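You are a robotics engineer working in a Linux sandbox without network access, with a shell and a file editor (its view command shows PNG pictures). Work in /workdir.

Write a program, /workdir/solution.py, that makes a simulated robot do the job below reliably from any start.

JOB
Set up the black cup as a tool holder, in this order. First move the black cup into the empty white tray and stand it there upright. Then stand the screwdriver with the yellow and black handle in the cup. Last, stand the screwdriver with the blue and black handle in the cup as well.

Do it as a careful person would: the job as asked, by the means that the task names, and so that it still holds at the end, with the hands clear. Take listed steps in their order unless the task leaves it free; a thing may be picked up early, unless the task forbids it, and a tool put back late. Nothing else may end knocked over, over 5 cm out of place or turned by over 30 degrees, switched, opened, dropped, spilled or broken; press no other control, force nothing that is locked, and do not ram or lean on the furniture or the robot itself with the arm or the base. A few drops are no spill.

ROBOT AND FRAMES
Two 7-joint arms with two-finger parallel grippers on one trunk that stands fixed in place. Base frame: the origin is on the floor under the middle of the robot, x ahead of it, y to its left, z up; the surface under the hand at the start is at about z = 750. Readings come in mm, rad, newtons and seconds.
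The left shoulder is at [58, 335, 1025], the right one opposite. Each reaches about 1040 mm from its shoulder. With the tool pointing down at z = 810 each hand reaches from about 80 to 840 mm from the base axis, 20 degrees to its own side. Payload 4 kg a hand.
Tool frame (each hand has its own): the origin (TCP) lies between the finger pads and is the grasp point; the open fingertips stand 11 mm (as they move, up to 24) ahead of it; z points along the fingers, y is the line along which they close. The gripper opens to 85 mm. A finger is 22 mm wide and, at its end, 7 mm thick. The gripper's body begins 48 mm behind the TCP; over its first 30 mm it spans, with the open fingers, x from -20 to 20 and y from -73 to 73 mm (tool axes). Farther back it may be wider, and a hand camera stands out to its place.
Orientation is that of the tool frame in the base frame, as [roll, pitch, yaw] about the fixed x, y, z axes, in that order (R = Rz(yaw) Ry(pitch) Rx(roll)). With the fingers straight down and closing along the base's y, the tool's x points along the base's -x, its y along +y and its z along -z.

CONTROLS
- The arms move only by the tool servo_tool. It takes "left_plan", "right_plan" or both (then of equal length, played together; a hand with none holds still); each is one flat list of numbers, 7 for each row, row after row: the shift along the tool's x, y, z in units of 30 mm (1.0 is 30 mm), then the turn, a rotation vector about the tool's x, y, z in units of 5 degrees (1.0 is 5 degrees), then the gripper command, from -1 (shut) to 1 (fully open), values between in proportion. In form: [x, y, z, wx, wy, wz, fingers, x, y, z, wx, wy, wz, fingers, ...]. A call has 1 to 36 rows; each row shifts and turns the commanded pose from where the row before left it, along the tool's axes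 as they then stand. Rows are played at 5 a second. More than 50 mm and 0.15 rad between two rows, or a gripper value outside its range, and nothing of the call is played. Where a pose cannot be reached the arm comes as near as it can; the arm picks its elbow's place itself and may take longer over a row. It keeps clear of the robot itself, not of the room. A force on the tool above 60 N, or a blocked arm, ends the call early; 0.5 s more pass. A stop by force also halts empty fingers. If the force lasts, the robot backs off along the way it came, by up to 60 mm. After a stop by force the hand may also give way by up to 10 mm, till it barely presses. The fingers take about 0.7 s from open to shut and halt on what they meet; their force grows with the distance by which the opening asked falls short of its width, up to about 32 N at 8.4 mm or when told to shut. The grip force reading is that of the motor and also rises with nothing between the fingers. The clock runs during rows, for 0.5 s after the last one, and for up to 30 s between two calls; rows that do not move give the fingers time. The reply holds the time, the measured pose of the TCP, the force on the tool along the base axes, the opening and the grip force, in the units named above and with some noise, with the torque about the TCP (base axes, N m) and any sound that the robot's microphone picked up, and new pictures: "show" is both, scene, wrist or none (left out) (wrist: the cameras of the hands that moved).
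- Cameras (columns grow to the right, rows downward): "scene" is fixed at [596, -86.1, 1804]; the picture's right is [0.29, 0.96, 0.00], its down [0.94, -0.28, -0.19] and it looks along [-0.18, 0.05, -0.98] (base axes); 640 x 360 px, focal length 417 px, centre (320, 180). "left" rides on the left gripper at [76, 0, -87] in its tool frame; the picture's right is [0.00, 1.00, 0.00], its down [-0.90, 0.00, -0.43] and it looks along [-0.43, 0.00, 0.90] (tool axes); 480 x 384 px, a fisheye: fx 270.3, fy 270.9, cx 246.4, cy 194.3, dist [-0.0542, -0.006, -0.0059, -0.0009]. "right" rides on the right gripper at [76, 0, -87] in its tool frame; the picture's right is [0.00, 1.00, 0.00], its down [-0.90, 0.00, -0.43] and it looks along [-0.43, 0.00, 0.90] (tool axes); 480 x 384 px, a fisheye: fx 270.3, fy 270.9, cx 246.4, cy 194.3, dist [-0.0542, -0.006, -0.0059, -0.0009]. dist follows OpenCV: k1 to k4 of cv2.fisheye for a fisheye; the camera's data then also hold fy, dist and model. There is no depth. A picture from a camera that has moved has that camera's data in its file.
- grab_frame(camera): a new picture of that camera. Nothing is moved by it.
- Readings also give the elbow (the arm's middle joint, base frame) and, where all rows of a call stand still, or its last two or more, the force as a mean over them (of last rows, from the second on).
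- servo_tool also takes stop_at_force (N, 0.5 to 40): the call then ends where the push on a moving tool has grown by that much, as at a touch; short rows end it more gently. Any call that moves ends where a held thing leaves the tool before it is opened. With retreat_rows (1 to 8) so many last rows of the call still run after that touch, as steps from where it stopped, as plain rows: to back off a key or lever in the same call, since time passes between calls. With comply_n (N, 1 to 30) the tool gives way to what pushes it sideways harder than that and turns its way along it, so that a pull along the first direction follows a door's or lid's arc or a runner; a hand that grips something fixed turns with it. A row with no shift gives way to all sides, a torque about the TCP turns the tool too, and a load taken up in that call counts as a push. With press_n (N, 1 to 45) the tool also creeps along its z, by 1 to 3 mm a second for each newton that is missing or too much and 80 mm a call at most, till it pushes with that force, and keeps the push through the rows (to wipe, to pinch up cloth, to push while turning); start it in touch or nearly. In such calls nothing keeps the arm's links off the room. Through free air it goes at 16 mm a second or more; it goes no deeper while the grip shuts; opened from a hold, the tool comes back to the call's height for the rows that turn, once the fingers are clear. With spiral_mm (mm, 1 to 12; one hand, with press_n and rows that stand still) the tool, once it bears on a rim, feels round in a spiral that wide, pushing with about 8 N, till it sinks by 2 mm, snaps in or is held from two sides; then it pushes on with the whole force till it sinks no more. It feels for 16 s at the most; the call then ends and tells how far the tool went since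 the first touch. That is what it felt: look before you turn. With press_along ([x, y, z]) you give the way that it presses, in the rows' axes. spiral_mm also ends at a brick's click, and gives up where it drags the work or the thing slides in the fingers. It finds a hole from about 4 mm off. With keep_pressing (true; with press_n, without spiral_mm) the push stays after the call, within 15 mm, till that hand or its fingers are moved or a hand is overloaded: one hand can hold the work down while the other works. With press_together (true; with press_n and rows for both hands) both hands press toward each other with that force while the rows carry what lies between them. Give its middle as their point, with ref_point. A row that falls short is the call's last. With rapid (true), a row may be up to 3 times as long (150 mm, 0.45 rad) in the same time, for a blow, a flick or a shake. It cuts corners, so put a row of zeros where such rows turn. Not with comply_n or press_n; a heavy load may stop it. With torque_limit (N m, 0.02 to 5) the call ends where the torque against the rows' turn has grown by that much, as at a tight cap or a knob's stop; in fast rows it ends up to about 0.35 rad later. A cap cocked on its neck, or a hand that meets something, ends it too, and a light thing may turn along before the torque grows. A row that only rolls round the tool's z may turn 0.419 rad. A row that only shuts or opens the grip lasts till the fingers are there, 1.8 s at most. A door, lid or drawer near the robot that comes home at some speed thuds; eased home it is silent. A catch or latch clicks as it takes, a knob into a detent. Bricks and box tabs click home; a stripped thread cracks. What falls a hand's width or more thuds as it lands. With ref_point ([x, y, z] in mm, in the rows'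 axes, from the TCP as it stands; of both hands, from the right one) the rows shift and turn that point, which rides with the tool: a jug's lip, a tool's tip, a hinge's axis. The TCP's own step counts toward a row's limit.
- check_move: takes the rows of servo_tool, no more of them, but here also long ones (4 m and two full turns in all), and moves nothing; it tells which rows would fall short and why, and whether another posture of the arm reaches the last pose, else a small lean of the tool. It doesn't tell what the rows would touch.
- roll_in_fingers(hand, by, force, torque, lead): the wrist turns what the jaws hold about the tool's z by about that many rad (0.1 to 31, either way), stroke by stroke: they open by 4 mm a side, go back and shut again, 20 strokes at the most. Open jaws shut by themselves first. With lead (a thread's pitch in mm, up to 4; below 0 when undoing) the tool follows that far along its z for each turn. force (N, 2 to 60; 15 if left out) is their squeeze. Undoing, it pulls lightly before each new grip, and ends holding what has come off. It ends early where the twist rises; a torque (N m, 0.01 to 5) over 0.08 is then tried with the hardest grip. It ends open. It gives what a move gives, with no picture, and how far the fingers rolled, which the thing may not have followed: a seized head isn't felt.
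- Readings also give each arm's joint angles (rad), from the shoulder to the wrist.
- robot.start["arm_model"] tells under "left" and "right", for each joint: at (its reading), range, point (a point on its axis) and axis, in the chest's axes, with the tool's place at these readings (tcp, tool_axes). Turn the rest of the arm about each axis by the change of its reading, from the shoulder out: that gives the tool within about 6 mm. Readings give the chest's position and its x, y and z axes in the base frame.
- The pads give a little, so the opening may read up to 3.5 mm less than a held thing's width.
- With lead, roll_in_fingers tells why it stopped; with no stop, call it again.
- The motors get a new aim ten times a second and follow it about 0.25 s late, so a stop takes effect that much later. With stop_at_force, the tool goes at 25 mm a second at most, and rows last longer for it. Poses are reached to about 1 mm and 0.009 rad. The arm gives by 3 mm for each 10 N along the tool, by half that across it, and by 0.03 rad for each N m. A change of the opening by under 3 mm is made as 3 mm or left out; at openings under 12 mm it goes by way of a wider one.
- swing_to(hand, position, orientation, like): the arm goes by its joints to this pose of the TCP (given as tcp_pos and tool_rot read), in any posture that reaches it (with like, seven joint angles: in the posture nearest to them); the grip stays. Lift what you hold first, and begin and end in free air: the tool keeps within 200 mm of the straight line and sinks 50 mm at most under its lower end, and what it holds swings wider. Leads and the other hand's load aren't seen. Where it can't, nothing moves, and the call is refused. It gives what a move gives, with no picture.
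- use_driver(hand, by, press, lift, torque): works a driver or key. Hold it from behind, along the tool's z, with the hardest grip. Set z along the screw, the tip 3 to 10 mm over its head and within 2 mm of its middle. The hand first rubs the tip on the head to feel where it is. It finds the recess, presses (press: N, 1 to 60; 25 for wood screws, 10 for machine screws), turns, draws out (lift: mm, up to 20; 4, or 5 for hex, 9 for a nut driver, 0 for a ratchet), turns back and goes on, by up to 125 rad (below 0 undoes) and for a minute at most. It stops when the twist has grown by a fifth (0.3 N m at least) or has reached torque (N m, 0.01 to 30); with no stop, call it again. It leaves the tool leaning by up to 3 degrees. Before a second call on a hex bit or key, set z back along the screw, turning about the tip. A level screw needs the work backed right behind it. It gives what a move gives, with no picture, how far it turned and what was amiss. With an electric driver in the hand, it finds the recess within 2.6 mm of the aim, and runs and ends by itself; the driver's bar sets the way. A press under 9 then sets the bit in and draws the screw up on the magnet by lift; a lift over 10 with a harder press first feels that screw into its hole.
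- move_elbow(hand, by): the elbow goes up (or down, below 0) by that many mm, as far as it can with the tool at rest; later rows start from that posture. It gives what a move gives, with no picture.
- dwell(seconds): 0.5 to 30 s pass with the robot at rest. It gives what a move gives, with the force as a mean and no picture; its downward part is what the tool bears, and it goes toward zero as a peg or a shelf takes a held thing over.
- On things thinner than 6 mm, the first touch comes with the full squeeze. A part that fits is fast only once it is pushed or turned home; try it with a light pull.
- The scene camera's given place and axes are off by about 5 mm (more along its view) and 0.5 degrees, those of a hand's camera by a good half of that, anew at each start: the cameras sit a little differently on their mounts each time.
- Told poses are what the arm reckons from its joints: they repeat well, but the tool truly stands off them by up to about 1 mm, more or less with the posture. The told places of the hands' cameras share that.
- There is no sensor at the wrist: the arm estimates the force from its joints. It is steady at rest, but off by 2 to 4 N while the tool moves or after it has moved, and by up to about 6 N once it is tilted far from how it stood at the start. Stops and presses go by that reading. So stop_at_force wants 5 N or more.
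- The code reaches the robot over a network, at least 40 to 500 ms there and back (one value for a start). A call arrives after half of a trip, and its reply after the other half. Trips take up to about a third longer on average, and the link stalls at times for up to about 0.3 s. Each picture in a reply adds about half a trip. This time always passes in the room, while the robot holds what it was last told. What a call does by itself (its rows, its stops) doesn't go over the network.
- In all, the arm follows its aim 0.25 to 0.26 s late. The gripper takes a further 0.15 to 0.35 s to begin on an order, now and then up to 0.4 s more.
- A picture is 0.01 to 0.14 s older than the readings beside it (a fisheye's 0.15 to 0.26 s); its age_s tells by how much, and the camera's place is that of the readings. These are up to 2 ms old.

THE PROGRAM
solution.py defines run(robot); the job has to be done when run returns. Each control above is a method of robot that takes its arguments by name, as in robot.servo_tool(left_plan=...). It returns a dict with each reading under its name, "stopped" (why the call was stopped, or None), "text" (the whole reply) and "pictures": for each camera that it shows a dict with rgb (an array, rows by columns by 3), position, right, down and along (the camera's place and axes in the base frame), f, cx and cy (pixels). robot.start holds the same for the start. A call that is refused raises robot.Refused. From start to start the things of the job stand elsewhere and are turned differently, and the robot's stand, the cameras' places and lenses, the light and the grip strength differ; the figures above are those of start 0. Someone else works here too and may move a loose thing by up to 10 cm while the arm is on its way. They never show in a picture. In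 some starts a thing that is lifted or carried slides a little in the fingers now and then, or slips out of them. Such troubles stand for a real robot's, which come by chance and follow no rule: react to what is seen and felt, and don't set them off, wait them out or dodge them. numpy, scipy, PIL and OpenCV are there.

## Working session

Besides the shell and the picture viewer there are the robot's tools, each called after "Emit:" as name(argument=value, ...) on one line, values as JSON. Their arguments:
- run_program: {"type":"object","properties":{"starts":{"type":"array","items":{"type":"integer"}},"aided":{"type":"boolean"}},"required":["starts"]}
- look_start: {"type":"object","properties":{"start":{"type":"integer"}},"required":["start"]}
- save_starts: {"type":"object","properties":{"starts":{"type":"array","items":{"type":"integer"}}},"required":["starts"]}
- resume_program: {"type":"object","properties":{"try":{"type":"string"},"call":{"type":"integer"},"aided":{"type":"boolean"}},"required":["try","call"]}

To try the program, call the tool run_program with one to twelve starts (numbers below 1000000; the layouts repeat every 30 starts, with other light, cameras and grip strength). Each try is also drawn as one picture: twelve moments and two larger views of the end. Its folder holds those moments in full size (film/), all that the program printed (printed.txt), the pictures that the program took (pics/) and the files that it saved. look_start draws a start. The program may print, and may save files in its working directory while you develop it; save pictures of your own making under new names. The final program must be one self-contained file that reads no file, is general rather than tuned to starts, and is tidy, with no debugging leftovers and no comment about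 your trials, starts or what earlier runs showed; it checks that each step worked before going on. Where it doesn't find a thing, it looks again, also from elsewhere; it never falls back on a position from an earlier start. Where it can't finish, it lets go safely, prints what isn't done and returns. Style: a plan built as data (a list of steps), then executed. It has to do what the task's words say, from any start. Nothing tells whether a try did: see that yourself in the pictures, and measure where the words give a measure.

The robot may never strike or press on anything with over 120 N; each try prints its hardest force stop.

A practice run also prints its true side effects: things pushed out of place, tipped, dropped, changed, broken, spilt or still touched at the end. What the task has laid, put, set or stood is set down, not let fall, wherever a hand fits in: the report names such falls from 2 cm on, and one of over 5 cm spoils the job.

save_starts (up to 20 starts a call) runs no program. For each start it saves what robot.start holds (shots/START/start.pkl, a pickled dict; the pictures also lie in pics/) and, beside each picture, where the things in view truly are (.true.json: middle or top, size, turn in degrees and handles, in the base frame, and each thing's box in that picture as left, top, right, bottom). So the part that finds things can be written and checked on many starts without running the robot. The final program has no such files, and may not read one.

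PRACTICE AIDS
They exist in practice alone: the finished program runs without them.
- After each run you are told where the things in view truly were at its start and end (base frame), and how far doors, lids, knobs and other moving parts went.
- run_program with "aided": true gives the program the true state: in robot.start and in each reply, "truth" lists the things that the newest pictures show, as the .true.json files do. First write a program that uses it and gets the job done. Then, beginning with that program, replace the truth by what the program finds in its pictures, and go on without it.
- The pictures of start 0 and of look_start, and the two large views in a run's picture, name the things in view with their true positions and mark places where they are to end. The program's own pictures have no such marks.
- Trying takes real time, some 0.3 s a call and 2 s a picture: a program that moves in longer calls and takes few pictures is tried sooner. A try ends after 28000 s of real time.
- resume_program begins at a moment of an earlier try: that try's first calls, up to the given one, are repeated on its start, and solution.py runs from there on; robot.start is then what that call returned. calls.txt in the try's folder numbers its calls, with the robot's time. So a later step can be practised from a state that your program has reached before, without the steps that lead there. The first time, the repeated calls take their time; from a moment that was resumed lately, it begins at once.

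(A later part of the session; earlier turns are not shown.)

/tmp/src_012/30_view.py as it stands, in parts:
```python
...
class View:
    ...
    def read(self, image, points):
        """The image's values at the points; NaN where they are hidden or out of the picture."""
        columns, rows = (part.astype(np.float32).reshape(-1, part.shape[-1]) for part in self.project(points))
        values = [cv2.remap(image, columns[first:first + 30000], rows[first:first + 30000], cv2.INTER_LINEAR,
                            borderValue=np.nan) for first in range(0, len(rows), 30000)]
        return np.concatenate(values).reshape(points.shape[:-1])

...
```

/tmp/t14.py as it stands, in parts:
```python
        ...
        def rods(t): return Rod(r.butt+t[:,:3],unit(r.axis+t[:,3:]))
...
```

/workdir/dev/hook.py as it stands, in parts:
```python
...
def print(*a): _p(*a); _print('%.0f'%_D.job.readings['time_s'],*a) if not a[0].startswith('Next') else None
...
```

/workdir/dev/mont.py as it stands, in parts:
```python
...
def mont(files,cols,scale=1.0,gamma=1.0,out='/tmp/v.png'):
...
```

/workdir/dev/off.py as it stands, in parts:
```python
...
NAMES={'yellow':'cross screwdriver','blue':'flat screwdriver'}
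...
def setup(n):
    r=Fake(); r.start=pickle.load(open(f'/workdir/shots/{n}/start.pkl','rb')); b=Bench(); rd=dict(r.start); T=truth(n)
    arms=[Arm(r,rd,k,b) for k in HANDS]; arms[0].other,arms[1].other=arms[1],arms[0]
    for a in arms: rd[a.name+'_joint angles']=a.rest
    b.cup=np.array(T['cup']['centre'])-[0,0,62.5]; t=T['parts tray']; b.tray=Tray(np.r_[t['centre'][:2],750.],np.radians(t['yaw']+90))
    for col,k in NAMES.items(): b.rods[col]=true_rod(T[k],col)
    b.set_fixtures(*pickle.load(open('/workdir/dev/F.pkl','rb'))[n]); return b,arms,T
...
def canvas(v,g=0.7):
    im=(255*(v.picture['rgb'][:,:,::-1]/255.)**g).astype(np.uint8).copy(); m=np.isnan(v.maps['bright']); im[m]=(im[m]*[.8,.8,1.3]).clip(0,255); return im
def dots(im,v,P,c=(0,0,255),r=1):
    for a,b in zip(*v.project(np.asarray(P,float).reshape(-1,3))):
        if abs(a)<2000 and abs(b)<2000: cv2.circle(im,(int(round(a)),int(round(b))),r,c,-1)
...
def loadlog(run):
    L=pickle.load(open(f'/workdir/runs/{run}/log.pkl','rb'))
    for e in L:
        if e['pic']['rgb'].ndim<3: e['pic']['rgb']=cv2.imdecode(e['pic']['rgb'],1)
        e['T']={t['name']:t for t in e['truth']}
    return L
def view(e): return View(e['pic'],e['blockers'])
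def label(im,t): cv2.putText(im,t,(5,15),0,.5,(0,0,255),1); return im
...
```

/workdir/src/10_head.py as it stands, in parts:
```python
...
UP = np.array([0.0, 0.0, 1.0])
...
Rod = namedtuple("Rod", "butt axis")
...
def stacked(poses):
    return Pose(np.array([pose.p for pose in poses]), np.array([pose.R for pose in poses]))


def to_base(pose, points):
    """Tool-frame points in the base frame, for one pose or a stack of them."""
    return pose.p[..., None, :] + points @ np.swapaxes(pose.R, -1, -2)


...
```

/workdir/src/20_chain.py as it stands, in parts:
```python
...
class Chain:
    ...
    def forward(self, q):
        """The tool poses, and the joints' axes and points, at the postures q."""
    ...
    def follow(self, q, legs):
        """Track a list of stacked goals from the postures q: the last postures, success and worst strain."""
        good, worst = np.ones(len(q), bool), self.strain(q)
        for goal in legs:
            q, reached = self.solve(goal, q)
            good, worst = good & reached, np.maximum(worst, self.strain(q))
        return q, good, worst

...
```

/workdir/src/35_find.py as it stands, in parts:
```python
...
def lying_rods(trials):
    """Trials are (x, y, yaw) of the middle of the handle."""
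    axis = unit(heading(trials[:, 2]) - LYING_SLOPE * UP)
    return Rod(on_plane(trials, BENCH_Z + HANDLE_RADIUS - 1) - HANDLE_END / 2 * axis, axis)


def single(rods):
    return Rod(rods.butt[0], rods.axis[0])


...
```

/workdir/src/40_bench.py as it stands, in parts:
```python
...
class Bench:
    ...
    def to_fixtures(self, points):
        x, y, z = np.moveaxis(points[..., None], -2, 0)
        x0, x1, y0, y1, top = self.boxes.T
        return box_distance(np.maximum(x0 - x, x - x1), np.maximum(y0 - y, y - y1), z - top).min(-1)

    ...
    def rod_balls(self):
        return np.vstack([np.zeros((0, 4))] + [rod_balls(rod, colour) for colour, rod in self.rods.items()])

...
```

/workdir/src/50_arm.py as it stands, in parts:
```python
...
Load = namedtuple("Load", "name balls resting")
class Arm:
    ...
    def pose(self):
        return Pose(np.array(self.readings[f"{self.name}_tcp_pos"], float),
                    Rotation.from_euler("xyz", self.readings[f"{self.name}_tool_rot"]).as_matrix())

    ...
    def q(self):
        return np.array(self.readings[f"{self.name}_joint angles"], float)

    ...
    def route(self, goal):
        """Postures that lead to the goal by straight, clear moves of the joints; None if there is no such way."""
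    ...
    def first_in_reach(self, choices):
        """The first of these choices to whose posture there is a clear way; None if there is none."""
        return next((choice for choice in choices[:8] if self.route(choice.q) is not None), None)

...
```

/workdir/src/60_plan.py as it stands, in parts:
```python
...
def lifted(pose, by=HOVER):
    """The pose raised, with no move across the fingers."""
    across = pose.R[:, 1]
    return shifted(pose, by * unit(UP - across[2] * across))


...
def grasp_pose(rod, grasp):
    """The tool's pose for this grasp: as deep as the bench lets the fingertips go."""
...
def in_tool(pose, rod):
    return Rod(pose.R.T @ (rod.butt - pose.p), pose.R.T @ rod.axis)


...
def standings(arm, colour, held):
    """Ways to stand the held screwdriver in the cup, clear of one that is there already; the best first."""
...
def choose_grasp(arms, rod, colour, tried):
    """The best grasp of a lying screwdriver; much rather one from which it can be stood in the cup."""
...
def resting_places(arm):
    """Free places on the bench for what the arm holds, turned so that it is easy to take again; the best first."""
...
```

Emit:
run_program(starts=[40,36,44,23,16,47,48,49,50,51], aided=true)

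```text
start 40: the program ran to its end; ended at 572 s after 183 calls; force stops 0; side effects: none; picture: runs/015_start40/film.png
truly, at the start (base frame, mm): cup middle [991.0, 29.0, 813.0], turned 57.0 degrees; parts tray middle [600.0, 2.0, 765.0], turned -90.0 degrees; cross screwdriver middle [474.0, 311.0, 765.0], turned -93.0 degrees; flat screwdriver middle [626.0, -184.0, 765.0], turned -138.0 degrees; tester hood middle [773.0, -215.0, 837.0], turned to -0.0 degrees (shut 0.0, open 92.0)
truly, at the end (base frame, mm): cup middle [598.0, 3.0, 817.0], turned 24.0 degrees; parts tray middle [600.0, 2.0, 765.0], turned -90.0 degrees; cross screwdriver middle [633.0, 26.0, 860.0], turned -149.0 degrees; flat screwdriver middle [566.0, 30.0, 865.0], turned -36.0 degrees
truly, parts that move: tester hood turns from 0 (shut) to 92 (open) degrees: -0 at the start, -0 to -0 on the way, -0 at the end; test button slides from 0 (shut) to 3 (open) mm: -0 at the start, -0 to -0 on the way, -0 at the end; inspect button slides from 0 (shut) to 3 (open) mm: -0 at the start, -0 to -0 on the way, -0 at the end; read code button slides from 0 (shut) to 3 (open) mm: -0 at the start, -0 to -0 on the way, -0 at the end; calibrate button slides from 0 (shut) to 3 (open) mm: -0 at the start, -0 to -0 on the way, -0 at the end; blue bar lamp switch turns from -35 (shut) to 35 (open) degrees: 35 at the start, 35 to 35 on the way, 35 at the end; ring light dial turns from -100 (shut) to 100 (open) degrees: 100 at the start, 100 to 100 on the way, 100 at the end; tool drawer slides from 0 (shut) to 380 (open) mm: 0 at the start, 0 to 0 on the way, 0 at the end
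162 Trouble: the yellow screwdriver has moved.
230 Trouble: the left hand did not arrive (stopped in row 5 (left hand): the held thing left the tool; the commanded pose is now the measured one).
314 Trouble: the left hand did not arrive (stopped in row 8 (left hand): the held thing left the tool; the commanded pose is now the measured one).
572 The job is done.

start 36: the program ran to its end; ended at 398 s after 135 calls; force stops 0; side effects: none; picture: runs/015_start36/film.png
truly, at the start (base frame, mm): cup middle [991.0, -70.0, 813.0], turned 97.0 degrees; parts tray middle [616.0, 3.0, 765.0], turned 1.0 degrees; cross screwdriver middle [527.0, 434.0, 765.0], turned 42.0 degrees; flat screwdriver middle [576.0, -348.0, 765.0], turned 24.0 degrees
truly, at the end (base frame, mm): cup middle [613.0, 1.0, 817.0], turned 134.0 degrees; parts tray middle [616.0, 3.0, 765.0], turned 1.0 degrees; cross screwdriver middle [616.0, 43.0, 859.0], turned -88.0 degrees; flat screwdriver middle [655.0, -1.0, 865.0], turned -177.0 degrees
truly, parts that move: tester hood turns from 0 (shut) to 92 (open) degrees: -0 at the start, -0 to -0 on the way, -0 at the end; test button slides from 0 (shut) to 3 (open) mm: -0 at the start, -0 to -0 on the way, -0 at the end; back belt switch turns from -50 (shut) to 50 (open) degrees: 0 at the start, 0 to 0 on the way, 0 at the end; main switch turns from 0 (shut) to 90 (open) degrees: 90 at the start, 90 to 90 on the way, 90 at the end; belt speed dial turns from -90 (shut) to 90 (open) degrees: 0 at the start, 0 to 0 on the way, 0 at the end; sliding clamp rail slides from 0 (shut) to 14 (open) mm: -0 at the start, -0 to -0 on the way, -0 at the end; front belt switch turns from -50 (shut) to 50 (open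) degrees: 0 at the start, 0 to 0 on the way, 0 at the end; clamp switch turns from -35 (shut) to 35 (open) degrees: -35 at the start, -35 to -35 on the way, -35 at the end
270 Trouble: the right arm was stopped (stopped (right hand): the held thing left the tool; the commanded pose is now the measured one).
398 The job is done.

start 44: the program ran to its end; ended at 288 s after 117 calls; force stops 0; side effects: none; picture: runs/015_start44/film.png
truly, at the start (base frame, mm): cup middle [948.0, -84.0, 813.0], turned 11.0 degrees; parts tray middle [526.0, -151.0, 765.0], turned -129.0 degrees; cross screwdriver middle [560.0, 123.0, 765.0], turned 28.0 degrees; flat screwdriver middle [567.0, -467.0, 765.0], turned -40.0 degrees; power board middle [815.0, 144.0, 781.0], turned -90.0 degrees
truly, at the end (base frame, mm): cup middle [535.0, -146.0, 817.0], turned 34.0 degrees; parts tray middle [526.0, -151.0, 765.0], turned -129.0 degrees; cross screwdriver middle [539.0, -103.0, 860.0], turned -92.0 degrees; flat screwdriver middle [549.0, -185.0, 864.0], turned 102.0 degrees
truly, parts that move: inspect button slides from 0 (shut) to 3 (open) mm: -0 at the start, -0 to -0 on the way, -0 at the end; tester hood turns from 0 (shut) to 92 (open) degrees: -0 at the start, -0 to -0 on the way, -0 at the end; test button slides from 0 (shut) to 3 (open) mm: -0 at the start, -0 to -0 on the way, -0 at the end; back belt switch turns from -50 (shut) to 50 (open) degrees: 0 at the start, 0 to 0 on the way, 0 at the end; belt speed dial turns from -90 (shut) to 90 (open) degrees: 0 at the start, 0 to 0 on the way, 0 at the end; tool drawer slides from 0 (shut) to 380 (open) mm: 0 at the start, 0 to 0 on the way, 0 at the end
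288 The job is done.

start 23: the program ran to its end; ended at 311 s after 132 calls; force stops 0; side effects: none; picture: runs/015_start23/film.png
truly, at the start (base frame, mm): cup middle [711.0, 35.0, 813.0], turned -154.0 degrees; parts tray middle [406.0, 0.0, 765.0], turned -90.0 degrees; cross screwdriver middle [417.0, 335.0, 765.0], turned -54.0 degrees; flat screwdriver middle [435.0, -463.0, 765.0], turned -104.0 degrees; tester hood middle [673.0, -265.0, 837.0], turned to -0.0 degrees (shut 0.0, open 92.0)
truly, at the end (base frame, mm): cup middle [397.0, 9.0, 817.0], turned 171.0 degrees; parts tray middle [406.0, 0.0, 765.0], turned -90.0 degrees; cross screwdriver middle [387.0, -34.0, 860.0], turned 61.0 degrees; flat screwdriver middle [414.0, 48.0, 865.0], turned -126.0 degrees
truly, parts that move: tester hood turns from 0 (shut) to 92 (open) degrees: -0 at the start, -0 to -0 on the way, -0 at the end; inspect button slides from 0 (shut) to 3 (open) mm: -0 at the start, -0 to -0 on the way, -0 at the end; read code button slides from 0 (shut) to 3 (open) mm: -0 at the start, -0 to -0 on the way, -0 at the end; calibrate button slides from 0 (shut) to 3 (open) mm: -0 at the start, -0 to -0 on the way, -0 at the end; blue bar lamp switch turns from -35 (shut) to 35 (open) degrees: 35 at the start, 35 to 35 on the way, 35 at the end; tool drawer slides from 0 (shut) to 380 (open) mm: 0 at the start, 0 to 0 on the way, 0 at the end; test button slides from 0 (shut) to 3 (open) mm: -0 at the start, -0 to -0 on the way, -0 at the end; ring light dial turns from -100 (shut) to 100 (open) degrees: 100 at the start, 100 to 100 on the way, 100 at the end
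311 The job is done.

start 16: the program ran to its end; ended at 409 s after 142 calls; force stops 0; side effects: none; picture: runs/015_start16/film.png
truly, at the start (base frame, mm): cup middle [980.0, -74.0, 813.0], turned 135.0 degrees; parts tray middle [595.0, -50.0, 765.0], turned -90.0 degrees; cross screwdriver middle [602.0, 241.0, 765.0], turned 169.0 degrees; flat screwdriver middle [599.0, -471.0, 765.0], turned 68.0 degrees; tester hood middle [723.0, -315.0, 837.0], turned to -0.0 degrees (shut 0.0, open 92.0)
truly, at the end (base frame, mm): cup middle [590.0, -51.0, 817.0], turned 166.0 degrees; parts tray middle [595.0, -50.0, 765.0], turned -90.0 degrees; cross screwdriver middle [614.0, -81.0, 857.0], turned 119.0 degrees; flat screwdriver middle [598.0, -8.0, 865.0], turned -109.0 degrees
truly, parts that move: tester hood turns from 0 (shut) to 92 (open) degrees: -0 at the start, -0 to -0 on the way, -0 at the end; inspect button slides from 0 (shut) to 3 (open) mm: -0 at the start, -0 to -0 on the way, -0 at the end; read code button slides from 0 (shut) to 3 (open) mm: -0 at the start, -0 to -0 on the way, -0 at the end; calibrate button slides from 0 (shut) to 3 (open) mm: -0 at the start, -0 to -0 on the way, -0 at the end; test button slides from 0 (shut) to 3 (open) mm: -0 at the start, -0 to -0 on the way, -0 at the end; sliding clamp rail slides from 0 (shut) to 14 (open) mm: -0 at the start, -0 to -0 on the way, -0 at the end; tool drawer slides from 0 (shut) to 380 (open) mm: 0 at the start, 0 to 0 on the way, 0 at the end; blue bar lamp switch turns from -35 (shut) to 35 (open) degrees: 35 at the start, 35 to 35 on the way, 35 at the end
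169 Trouble: the left hand did not arrive (stopped in row 5 (left hand): the held thing left the tool; the commanded pose is now the measured one).
409 The job is done.

start 47: the program ran to its end; ended at 543 s after 178 calls; force stops 0; side effects: none; picture: runs/015_start47/film.png
truly, at the start (base frame, mm): cup middle [923.0, -167.0, 813.0], turned -65.0 degrees; parts tray middle [556.0, -64.0, 765.0], turned -120.0 degrees; cross screwdriver middle [541.0, 350.0, 765.0], turned -142.0 degrees; flat screwdriver middle [517.0, -402.0, 765.0], turned 141.0 degrees; tester hood middle [773.0, -215.0, 837.0], turned to -0.0 degrees (shut 0.0, open 92.0); test button middle [755.0, -360.0, 794.0], slid to -0.0 (shut 0.0, open 3.0)
truly, at the end (base frame, mm): cup middle [561.0, -65.0, 817.0], turned -27.0 degrees; parts tray middle [556.0, -64.0, 765.0], turned -120.0 degrees; cross screwdriver middle [602.0, -51.0, 860.0], turned -167.0 degrees; flat screwdriver middle [551.0, -24.0, 865.0], turned -84.0 degrees
truly, parts that move: tester hood turns from 0 (shut) to 92 (open) degrees: -0 at the start, -0 to -0 on the way, -0 at the end; test button slides from 0 (shut) to 3 (open) mm: -0 at the start, -0 to -0 on the way, -0 at the end; back belt switch turns from -50 (shut) to 50 (open) degrees: 0 at the start, 0 to 0 on the way, 0 at the end; tool drawer slides from 0 (shut) to 380 (open) mm: 0 at the start, 0 to 0 on the way, 0 at the end; belt speed dial turns from -90 (shut) to 90 (open) degrees: 0 at the start, 0 to 0 on the way, 0 at the end; inspect button slides from 0 (shut) to 3 (open) mm: -0 at the start, -0 to -0 on the way, -0 at the end; read code button slides from 0 (shut) to 3 (open) mm: -0 at the start, -0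 to -0 on the way, -0 at the end; calibrate button slides from 0 (shut) to 3 (open) mm: -0 at the start, -0 to -0 on the way, -0 at the end
82 Trouble: the tray is out of the hand's reach.
234 Trouble: the yellow screwdriver has moved.
295 Trouble: the left hand did not arrive (stopped in row 7 (left hand): the held thing left the tool; the commanded pose is now the measured one).
543 The job is done.

start 48: the program ran to its end; ended at 905 s after 307 calls; force stops 0; side effects: none; picture: runs/015_start48/film.png
truly, at the start (base frame, mm): cup middle [843.0, 34.0, 813.0], turned -38.0 degrees; parts tray middle [643.0, 65.0, 765.0], turned -177.0 degrees; cross screwdriver middle [519.0, 385.0, 765.0], turned 54.0 degrees; flat screwdriver middle [515.0, -370.0, 765.0], turned 28.0 degrees
truly, at the end (base frame, mm): cup middle [640.0, 55.0, 817.0], turned -52.0 degrees; parts tray middle [643.0, 65.0, 765.0], turned -177.0 degrees; cross screwdriver middle [682.0, 46.0, 860.0], turned 163.0 degrees; flat screwdriver middle [465.0, -388.0, 765.0], turned -3.0 degrees
truly, parts that move: inspect button slides from 0 (shut) to 3 (open) mm: -0 at the start, -0 to -0 on the way, -0 at the end; tester hood turns from 0 (shut) to 92 (open) degrees: -0 at the start, -0 to -0 on the way, -0 at the end; read code button slides from 0 (shut) to 3 (open) mm: -0 at the start, -0 to -0 on the way, -0 at the end; calibrate button slides from 0 (shut) to 3 (open) mm: -0 at the start, -0 to -0 on the way, -0 at the end; blue bar lamp switch turns from -35 (shut) to 35 (open) degrees: 35 at the start, 35 to 35 on the way, 35 at the end; tool drawer slides from 0 (shut) to 380 (open) mm: 0 at the start, 0 to 0 on the way, 0 at the end; test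 button slides from 0 (shut) to 3 (open) mm: -0 at the start, -0 to -0 on the way, -0 at the end; spares drawer slides from 0 (shut) to 380 (open) mm: 0 at the start, 0 to 0 on the way, 0 at the end
177 Trouble: the yellow screwdriver did not reach the cup's floor.
352 Trouble: the blue screwdriver has moved.
408 Trouble: the right hand did not arrive (stopped in row 5 (right hand): the held thing left the tool; the commanded pose is now the measured one).
465 Trouble: the right hand did not arrive (stopped in row 5 (right hand): the held thing left the tool; the commanded pose is now the measured one).
528 Trouble: the right hand did not arrive (stopped in row 8 (right hand): the held thing left the tool; the commanded pose is now the measured one).
625 Trouble: the blue screwdriver has moved.
716 Trouble: the blue screwdriver has moved.
838 Trouble: the blue screwdriver has moved.
904 Not done: stand the blue and black screwdriver in the cup.

start 49: the program ran to its end; ended at 322 s after 116 calls; force stops 0; side effects: none; picture: runs/015_start49/film.png
truly, at the start (base frame, mm): cup middle [833.0, 24.0, 813.0], turned -165.0 degrees; parts tray middle [432.0, -100.0, 765.0], turned -177.0 degrees; cross screwdriver middle [422.0, 294.0, 765.0], turned -114.0 degrees; flat screwdriver middle [399.0, -369.0, 765.0], turned -31.0 degrees; power board middle [676.0, 182.0, 781.0], turned -90.0 degrees; tester hood middle [673.0, -265.0, 837.0], turned to -0.0 degrees (shut 0.0, open 92.0); power board middle [676.0, 255.0, 781.0], turned -92.0 degrees; plug-in relay middle [694.0, 244.0, 771.0], turned -92.0 degrees; board tray middle [676.0, 255.0, 761.0], turned -90.0 degrees; power board middle [676.0, 328.0, 781.0], turned -89.0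 degrees
truly, at the end (base frame, mm): cup middle [435.0, -103.0, 817.0], turned -179.0 degrees; parts tray middle [432.0, -100.0, 765.0], turned -177.0 degrees; cross screwdriver middle [465.0, -133.0, 859.0], turned 129.0 degrees; flat screwdriver middle [409.0, -138.0, 865.0], turned 66.0 degrees
truly, parts that move: tester hood turns from 0 (shut) to 92 (open) degrees: -0 at the start, -0 to -0 on the way, -0 at the end; inspect button slides from 0 (shut) to 3 (open) mm: -0 at the start, -0 to -0 on the way, -0 at the end; read code button slides from 0 (shut) to 3 (open) mm: -0 at the start, -0 to -0 on the way, -0 at the end; calibrate button slides from 0 (shut) to 3 (open) mm: -0 at the start, -0 to -0 on the way, -0 at the end; blue bar lamp switch turns from -35 (shut) to 35 (open) degrees: 35 at the start, 35 to 35 on the way, 35 at the end; tool drawer slides from 0 (shut) to 380 (open) mm: 0 at the start, 0 to 0 on the way, 0 at the end; test button slides from 0 (shut) to 3 (open) mm: -0 at the start, -0 to -0 on the way, -0 at the end; ring light dial turns from -100 (shut) to 100 (open) degrees: 100 at the start, 100 to 100 on the way, 100 at the end
322 The job is done.

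start 50: the program ran to its end; ended at 370 s after 141 calls; force stops 0; side effects: none; picture: runs/015_start50/film.png
truly, at the start (base frame, mm): cup middle [881.0, -96.0, 813.0], turned -111.0 degrees; parts tray middle [532.0, -16.0, 765.0], turned -88.0 degrees; cross screwdriver middle [542.0, 406.0, 765.0], turned -26.0 degrees; flat screwdriver middle [482.0, -490.0, 765.0], turned 25.0 degrees; tester hood middle [723.0, -265.0, 837.0], turned to -0.0 degrees (shut 0.0, open 92.0)
truly, at the end (base frame, mm): cup middle [535.0, -18.0, 817.0], turned -77.0 degrees; parts tray middle [532.0, -16.0, 765.0], turned -88.0 degrees; cross screwdriver middle [539.0, -60.0, 859.0], turned 82.0 degrees; flat screwdriver middle [558.0, 17.0, 865.0], turned -124.0 degrees
truly, parts that move: tester hood turns from 0 (shut) to 92 (open) degrees: -0 at the start, -0 to -0 on the way, -0 at the end; inspect button slides from 0 (shut) to 3 (open) mm: -0 at the start, -0 to -0 on the way, -0 at the end; test button slides from 0 (shut) to 3 (open) mm: -0 at the start, -0 to -0 on the way, -0 at the end; tool drawer slides from 0 (shut) to 380 (open) mm: 0 at the start, 0 to 0 on the way, 0 at the end; read code button slides from 0 (shut) to 3 (open) mm: -0 at the start, -0 to -0 on the way, -0 at the end; calibrate button slides from 0 (shut) to 3 (open) mm: -0 at the start, -0 to -0 on the way, -0 at the end; blue bar lamp switch turns from -35 (shut) to 35 (open) degrees: 35 at the start, 35 to 35 on the way, 35 at the end; ring light dial turns from -100 (shut) to 100 (open) degrees: 100 at the start, 100 to 100 on the way, 100 at the end
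158 Trouble: the left hand did not arrive (stopped in row 5 (left hand): the held thing left the tool; the commanded pose is now the measured one).
370 The job is done.

start 51: the program ran to its end; ended at 299 s after 116 calls; force stops 0; side effects: none; picture: runs/015_start51/film.png
truly, at the start (base frame, mm): cup middle [949.0, -42.0, 813.0], turned -110.0 degrees; parts tray middle [651.0, 37.0, 765.0], turned 95.0 degrees; cross screwdriver middle [557.0, 262.0, 765.0], turned 145.0 degrees; flat screwdriver middle [593.0, -232.0, 765.0], turned 23.0 degrees
truly, at the end (base frame, mm): cup middle [651.0, 35.0, 817.0], turned -74.0 degrees; parts tray middle [651.0, 37.0, 765.0], turned 95.0 degrees; cross screwdriver middle [689.0, 16.0, 860.0], turned 146.0 degrees; flat screwdriver middle [636.0, 77.0, 865.0], turned -77.0 degrees
truly, parts that move: inspect button slides from 0 (shut) to 3 (open) mm: -0 at the start, -0 to -0 on the way, -0 at the end; read code button slides from 0 (shut) to 3 (open) mm: -0 at the start, -0 to -0 on the way, -0 at the end; tester hood turns from 0 (shut) to 92 (open) degrees: -0 at the start, -0 to -0 on the way, -0 at the end; test button slides from 0 (shut) to 3 (open) mm: -0 at the start, -0 to -0 on the way, -0 at the end; belt speed dial turns from -90 (shut) to 90 (open) degrees: 0 at the start, 0 to 0 on the way, 0 at the end; tool drawer slides from 0 (shut) to 380 (open) mm: 0 at the start, 0 to 0 on the way, 0 at the end; calibrate button slides from 0 (shut) to 3 (open) mm: -0 at the start, -0 to -0 on the way, -0 at the end; blue bar lamp switch turns from -35 (shut) to 35 (open) degrees: 35 at the start, 35 to 35 on the way, 35 at the end
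299 The job is done.
```

```bash
cd /workdir; sed 's/  */ /g' runs/015_start48/log.txt | cut -c1-170 | awk '$1>150 && $1<180 || $1>350' | grep -v "find_tray\|find_cup \[.* 750\|find_standing\|Next" | cut -c1-140; python3 /tmp/a5.py 015 | awk '{print $1,$2,$4,$6,$10,$15,$19,$22,$23}' | tr '\n' ';'
```

```text
 150.4 TRUTH cup [645.0, 64.0, 817.0] yaw -53.0 tilt 0
 150.4 #61 servo_tool right [ 656.1 89.6 1047.9] gap 31.9 F [0.1, 2.9, -1.8] stopped in row 10 (right hand): the force on the tool changed b
 154.3 find_slide assumed (-30 -0 -12 45°) slide -7 true (-29 -1 -17 53°) [pic 22, 0.3s]
 154.3 find_slide assumed (-30 -0 -12 45°) slide -9 true (-29 -1 -17 53°) [pic 23, 0.2s]
 154.3 find_cup [639. 58.5 754. ] err [-6. -5.5] v0.74 [pic 25, 1.4s]
 157.1 #68 servo_tool right [ 656.6 89.6 1048.5] gap 31.9 F [-1.0, 2.6, 0.1] stopped in row 9 (right hand): the force on the tool changed by
 160.7 find_slide assumed (-30 -0 -12 45°) slide -5 true (-29 0 -17 54°) [pic 26, 0.3s]
 160.7 find_slide assumed (-30 -0 -12 45°) slide -9 true (-29 0 -17 54°) [pic 27, 0.3s]
 160.7 find_cup [639.7 57.6 754. ] err [-5.3 -6.4] v0.74 [pic 29, 1.2s]
 163.7 #75 servo_tool right [ 656.8 89. 1047.4] gap 31.9 F [-1.3, 3.4, -2.0] stopped in row 10 (right hand): the force on the tool changed b
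 167.5 find_slide assumed (-30 -0 -12 45°) slide -9 true (-29 -0 -17 54°) [pic 30, 0.2s]
 167.5 find_slide assumed (-30 -0 -12 45°) slide -9 true (-29 0 -16 54°) [pic 31, 0.1s]
 167.5 find_cup [639.2 58.4 754. ] err [-5.8 -4.6] v0.74 [pic 33, 0.2s]
 170.3 TRUTH cup [640.0, 55.0, 817.0] yaw -52.0 tilt 0
 170.3 #82 servo_tool right [656.3 88.8 992. ] gap 31.9 F [0.2, 4.0, 0.9] 
 174.5 find_cup [634.4 49.1 754. ] err [-5.6 -5.9] v0.70 [pic 35, 0.5s]
 177.2 Trouble: the yellow screwdriver did not reach the cup's floor.
 350.9 find_lying blue [ 420.1 -422.9 766.8] v0.82 err [-0.4 -2.6 1.8] 2° [pic 52, 0.2s]
 350.9 TRUTH flat screwdriver [534.0, -443.0, 766.0] yaw 27.0 tilt 54
 352.4 find_lying blue [ 430.7 -474.5 766.8] v0.68 err [-8.6 19.3 -1.7] 1° [pic 53, 0.4s]
 352.4 Trouble: the blue screwdriver has moved.
 352.4 TRUTH flat screwdriver [506.0, -413.0, 757.0] yaw 19.0 tilt 173
 378.5 find_lying blue [ 400.7 -447.3 766.8] v0.81 err [-4.9 0.3 -3.2] 5° [pic 57, 4.7s]
 378.5 choose_grasp right s42 g56 b15 w-1 r0 c2.5 [pic 57, 8.7s]
 400.2 find_lying blue [ 402. -445.9 766.8] v0.83 err [-3.6 1.6 -3.2] 5° [pic 58, 0.2s]
 401.6 find_lying blue [ 401.4 -444.6 766.8] v0.83 err [-4.1 3. -3.2] 5° [pic 59, 0.2s]
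 401.6 #165 servo_tool right [ 438.6 -433. 778.9] gap 56.2 F [0.6, 0.2, 1.6] 
 406.2 #167 servo_tool right [ 438.9 -432.9 841.2] gap 0.0 F [-0.1, 0.9, -0.9] stopped in row 5 (right hand): the held thing left the tool; 
 407.5 Trouble: the right hand did not arrive (stopped in row 5 (right hand): the held thing left the tool; the commanded pose is now the me
 408.7 let_go right [ 438.8 -432.8 841.7] blue
 408.7 TRUTH flat screwdriver [499.0, -408.0, 758.0] yaw 21.0 tilt 157
 432.4 find_lying blue [ 396.2 -449.6 766.8] v0.82 err [-3.3 -4.3 -3.6] 5° [pic 63, 4.2s]
 432.4 choose_grasp right s42 g56 b30 w1 r0 c2.6 [pic 63, 6.5s]
 457.1 find_lying blue [ 399. -447.4 766.8] v0.81 err [-0.5 -2.1 -3.6] 5° [pic 64, 0.2s]
 458.5 find_lying blue [ 399.4 -448.3 766.8] v0.78 err [-0.1 -3. -3.6] 5° [pic 65, 0.2s]
 458.5 #188 servo_tool right [ 432.5 -437.3 779.3] gap 56.2 F [-1.1, 2.3, -0.2] 
 463.4 #190 servo_tool right [ 431.5 -437.4 835.3] gap 0.0 F [-1.4, 3.4, -0.1] stopped in row 5 (right hand): the held thing left the tool; 
 464.7 Trouble: the right hand did not arrive (stopped in row 5 (right hand): the held thing left the tool; the commanded pose is now the me
 465.9 let_go right [ 431.6 -437.2 835.2] blue
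 465.9 TRUTH flat screwdriver [501.0, -417.0, 758.0] yaw 21.0 tilt 157
 495.1 find_lying blue [ 398. -458.4 766.8] v0.84 err [-4. -2.6 -3.5] 5° [pic 69, 4.1s]
 495.1 choose_grasp right s42 g56 b10 w1 r0 c2.6 [pic 69, 6.3s]
 519.2 find_lying blue [ 401.5 -456.7 766.8] v0.82 err [-0.6 -0.8 -3.5] 5° [pic 70, 0.2s]
 520.6 find_lying blue [ 401.5 -456.9 766.8] v0.80 err [-0.6 -1.1 -3.5] 5° [pic 71, 0.2s]
 520.6 #212 servo_tool right [ 439.2 -443.1 778.6] gap 56.2 F [0.6, -0.4, -0.8] 
 525.5 #214 servo_tool right [ 439.5 -442.9 888.1] gap 9.9 F [-0.4, 1.2, -2.3] stopped in row 8 (right hand): the held thing left the tool; 
 527.7 Trouble: the right hand did not arrive (stopped in row 8 (right hand): the held thing left the tool; the commanded pose is now the me
 528.9 let_go right [ 439.7 -442.9 888.1] blue
 528.9 TRUTH flat screwdriver [465.0, -388.0, 765.0] yaw -3.0 tilt 0
 557.7 find_lying blue None [pic 75, 3.9s]
 579.8 find_lying blue None [pic 76, 5.6s]
 602.0 find_lying blue [ 530.1 -413.1 766.8] v0.52 err [171.9 -30.7 1.8] 168° [pic 77, 6.5s]
 602.0 choose_grasp right s42 g56 b28 w-1 r0 c1.9 [pic 77, 2.1s]
 625.0 find_lying blue [ 358.4 -385.3 766.8] v0.69 err [ 0.3 -2.9 1.8] 2° [pic 78, 0.2s]
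 625.0 Trouble: the blue screwdriver has moved.
 646.7 find_lying blue None [pic 82, 3.9s]
 669.0 find_lying blue None [pic 83, 5.6s]
 691.5 find_lying blue [ 538.2 -398.6 766.8] v0.51 err [180.1 -16.2 1.8] 174° [pic 84, 6.8s]
 691.5 choose_grasp right s42 g56 b15 w-1 r12 c2.5 [pic 84, 5.0s]
 716.3 find_lying blue [ 358.8 -386.6 766.8] v0.74 err [ 0.7 -4.2 1.8] 2° [pic 85, 0.2s]
 716.3 Trouble: the blue screwdriver has moved.
 737.2 find_lying blue None [pic 89, 4.1s]
 759.7 find_lying blue None [pic 90, 5.8s]
 782.6 find_lying blue None [pic 91, 6.2s]
 807.8 find_lying blue [ 531.4 -403.4 766.8] v0.49 err [173.2 -21. 1.8] 173° [pic 92, 8.3s]
 807.8 choose_grasp right s42 g56 b15 w-1 r-12 c2.7 [pic 92, 6.0s]
 838.1 find_lying blue [ 359.5 -385. 766.8] v0.71 err [ 1.4 -2.6 1.8] 2° [pic 93, 0.2s]
 838.1 Trouble: the blue screwdriver has moved.
 860.6 find_lying blue None [pic 97, 3.5s]
 882.1 find_lying blue None [pic 98, 5.5s]
 904.5 find_lying blue [ 527.8 -403.3 766.8] v0.52 err [169.7 -20.9 1.8] 172° [pic 99, 6.6s]
 904.5 Not done: stand the blue and black screwdriver in the cup.
5:16 y 2 5 2 21 0 21 ;5:16 b -7 4 1 11 1 11 ;5:23 y -6 6 1 11 0 12 ;5:23 b -10 5 1 13 1 13 ;5:36 y 2 5 2 15 0 15 ;5:36 b -3 6 0 12 1 12 ;5:40 y -1 6 2 14 0 14 ;5:40 b -2 4 0 12 0 12 ;5:44 y -4 5 2 12 0 12 ;5:44 b 1 5 1 16 0 16 ;5:47 y -4 5 1 14 0 13 ;5:47 b -5 5 2 12 0 12 ;5:48 y -276 5 -146 90 0 14 ;5:48 y -3 5 2 14 0 14 ;5:49 y -4 5 1 15 0 15 ;5:49 b -8 6 2 12 0 12 ;5:50 y -0 5 1 15 0 14 ;5:50 b -7 5 2 12 0 12 ;5:51 y -4 5 1 15 0 14 ;5:51 b -4 3 1 11 0 11 ;
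```

```bash
cd /workdir; cat > /tmp/a1.py <<'E'
exec(open('/workdir/dev/off.py').read())
L=loadlog('015_start48')
ims=[]
for i in (72,77):
    e=L[i]; v=view(e); im=canvas(v); t=e['tester']; print(t)
    dots(im,v,[[t[0]-380,y,750] for y in range(-700,700,25)]); ims.append(label(im,f"{i} {e['cam']}"))
mont(ims,2,1.0)
E
python3 /tmp/a1.py
```

```text
[ 766. -252.]
[ 766. -252.]
```

View /tmp/v.png

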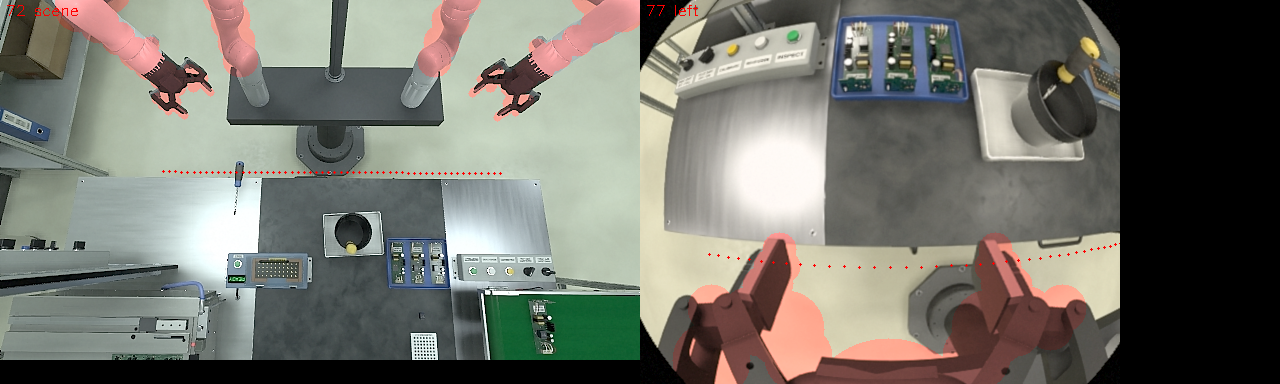

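```bash
cd /workdir; cat > /tmp/t20.py <<'E'
exec(open('/workdir/dev/off.py').read())
for n in range(int(sys.argv[1]),30,2):
    b,arms,T=setup(n); b.cup=b.tray.centre+4*UP; out=[]
    for col in NAMES:
        c=choose_grasp(arms,b.rods[col],col,[]); a=c.arm
        held=in_tool(c.pose,b.rods[col]); W=standings(a,col,held) if c.kind.station<104 else []
        a.readings[a.name+'_joint angles']=a.chain.follow(c.q[None],[stacked([lifted(c.pose,110)])])[0][0]; a.readings[a.name+'_finger_gap']=33
        a.load=Load(col,rod_balls(held,col),grasp_pose(single(lying_rods(np.zeros((1,3)))),c.kind)); del b.rods[col]; t=time.time()
        w=a.first_in_reach(W or resting_places(a)); way=np.vstack([a.q,a.route(w.q)])
        Q=np.vstack([np.linspace(u,v,30) for u,v in zip(way,way[1:])]); P=to_base(a.chain.forward(Q)[0],(held.butt+62*held.axis)[None])[:,0]
        d=np.r_[0,np.linalg.norm(np.diff(P,axis=0),axis=1)]; over=b.to_fixtures(P*[1,1,0]+755*UP)<20
        out.append('len %3.0f edge %3.0f/%3.0f top %3.0f fix %3.0f'%(d.sum(),P[0,0]-b.tester[0]+360,P[:,0].min()-b.tester[0]+360,P[:,2].max()-750,d[over].sum()))
        if W: b.rods[col]=Rod(to_base(W[0].pose,held.butt[None])[0],W[0].pose.R@held.axis)
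        for a in arms: a.load=None; a.readings[a.name+'_joint angles']=a.rest
    print(n,' | '.join(out))
E
export OMP_NUM_THREADS=1 OPENBLAS_NUM_THREADS=1; (python3 /tmp/t20.py 0 > /tmp/o0 & python3 /tmp/t20.py 1 > /tmp/o1; wait); sort -n /tmp/o0 /tmp/o1
```

```text
0 len 479 edge 156/109 top 353 fix   0 | len 463 edge 128/106 top 382 fix   0
1 len 319 edge 256/105 top 312 fix   0 | len 1273 edge  93/ 93 top 438 fix 399
2 len 354 edge 132/ 84 top 329 fix   0 | len 375 edge  87/ 69 top 351 fix   0
3 len 486 edge  98/ 56 top 371 fix   0 | len 477 edge 102/ 97 top 363 fix   0
4 len 791 edge  74/ 74 top 386 fix  99 | len 700 edge  64/-44 top 387 fix   0
5 len 558 edge 130/ 82 top 416 fix   0 | len 344 edge 171/ 90 top 326 fix   0
6 len 573 edge  83/ 83 top 393 fix   0 | len 496 edge 121/121 top 344 fix   0
7 len 425 edge 244/194 top 309 fix   0 | len 542 edge 152/152 top 322 fix   0
8 len 401 edge 205/116 top 309 fix   0 | len 400 edge 223/164 top 309 fix   0
9 len 439 edge  53/ 53 top 327 fix   0 | len 572 edge 116/116 top 423 fix   0
10 len 652 edge  62/ 62 top 386 fix  69 | len 459 edge 230/ 62 top 309 fix   0
11 len 575 edge 172/172 top 387 fix  45 | len 567 edge 167/111 top 401 fix   0
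12 len 573 edge 144/144 top 358 fix   0 | len 614 edge 247/192 top 415 fix 191
13 len 462 edge 222/119 top 339 fix   0 | len 530 edge  89/ 67 top 378 fix   0
14 len 439 edge 115/115 top 373 fix   0 | len 350 edge 123/ 84 top 316 fix   0
15 len 416 edge 129/ 87 top 339 fix   0 | len 481 edge 132/126 top 375 fix   0
16 len 677 edge 271/248 top 428 fix 293 | len 828 edge 212/ 94 top 391 fix   0
17 len 642 edge 155/155 top 359 fix   0 | len 798 edge 134/134 top 438 fix   0
18 len 374 edge  73/ 73 top 299 fix   0 | len 618 edge  53/ 53 top 346 fix  86
19 len 595 edge 124/124 top 346 fix   0 | len 527 edge  58/-84 top 366 fix   0
20 len 525 edge 144/144 top 299 fix   0 | len 985 edge  79/ 79 top 373 fix 293
21 len 576 edge 176/176 top 423 fix   0 | len 502 edge 138/123 top 328 fix   0
22 len 399 edge 125/111 top 323 fix   0 | len 596 edge 145/127 top 410 fix   0
23 len 1234 edge  83/ 34 top 425 fix 233 | len 657 edge 136/-21 top 387 fix   0
24 len 417 edge  40/ -3 top 299 fix   0 | len 594 edge 218/ 93 top 365 fix   0
25 len 563 edge 187/117 top 308 fix 277 | len 633 edge 200/140 top 442 fix   0
26 len 652 edge 176/136 top 425 fix 122 | len 437 edge 143/ 83 top 377 fix   0
27 len 331 edge 116/116 top 324 fix   0 | len 533 edge 178/178 top 424 fix   0
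28 len 548 edge 139/123 top 379 fix   0 | len 641 edge  53/ 53 top 389 fix   0
29 len 571 edge 216/147 top 372 fix   0 | len  94 edge 256/170 top 125 fix   0
```

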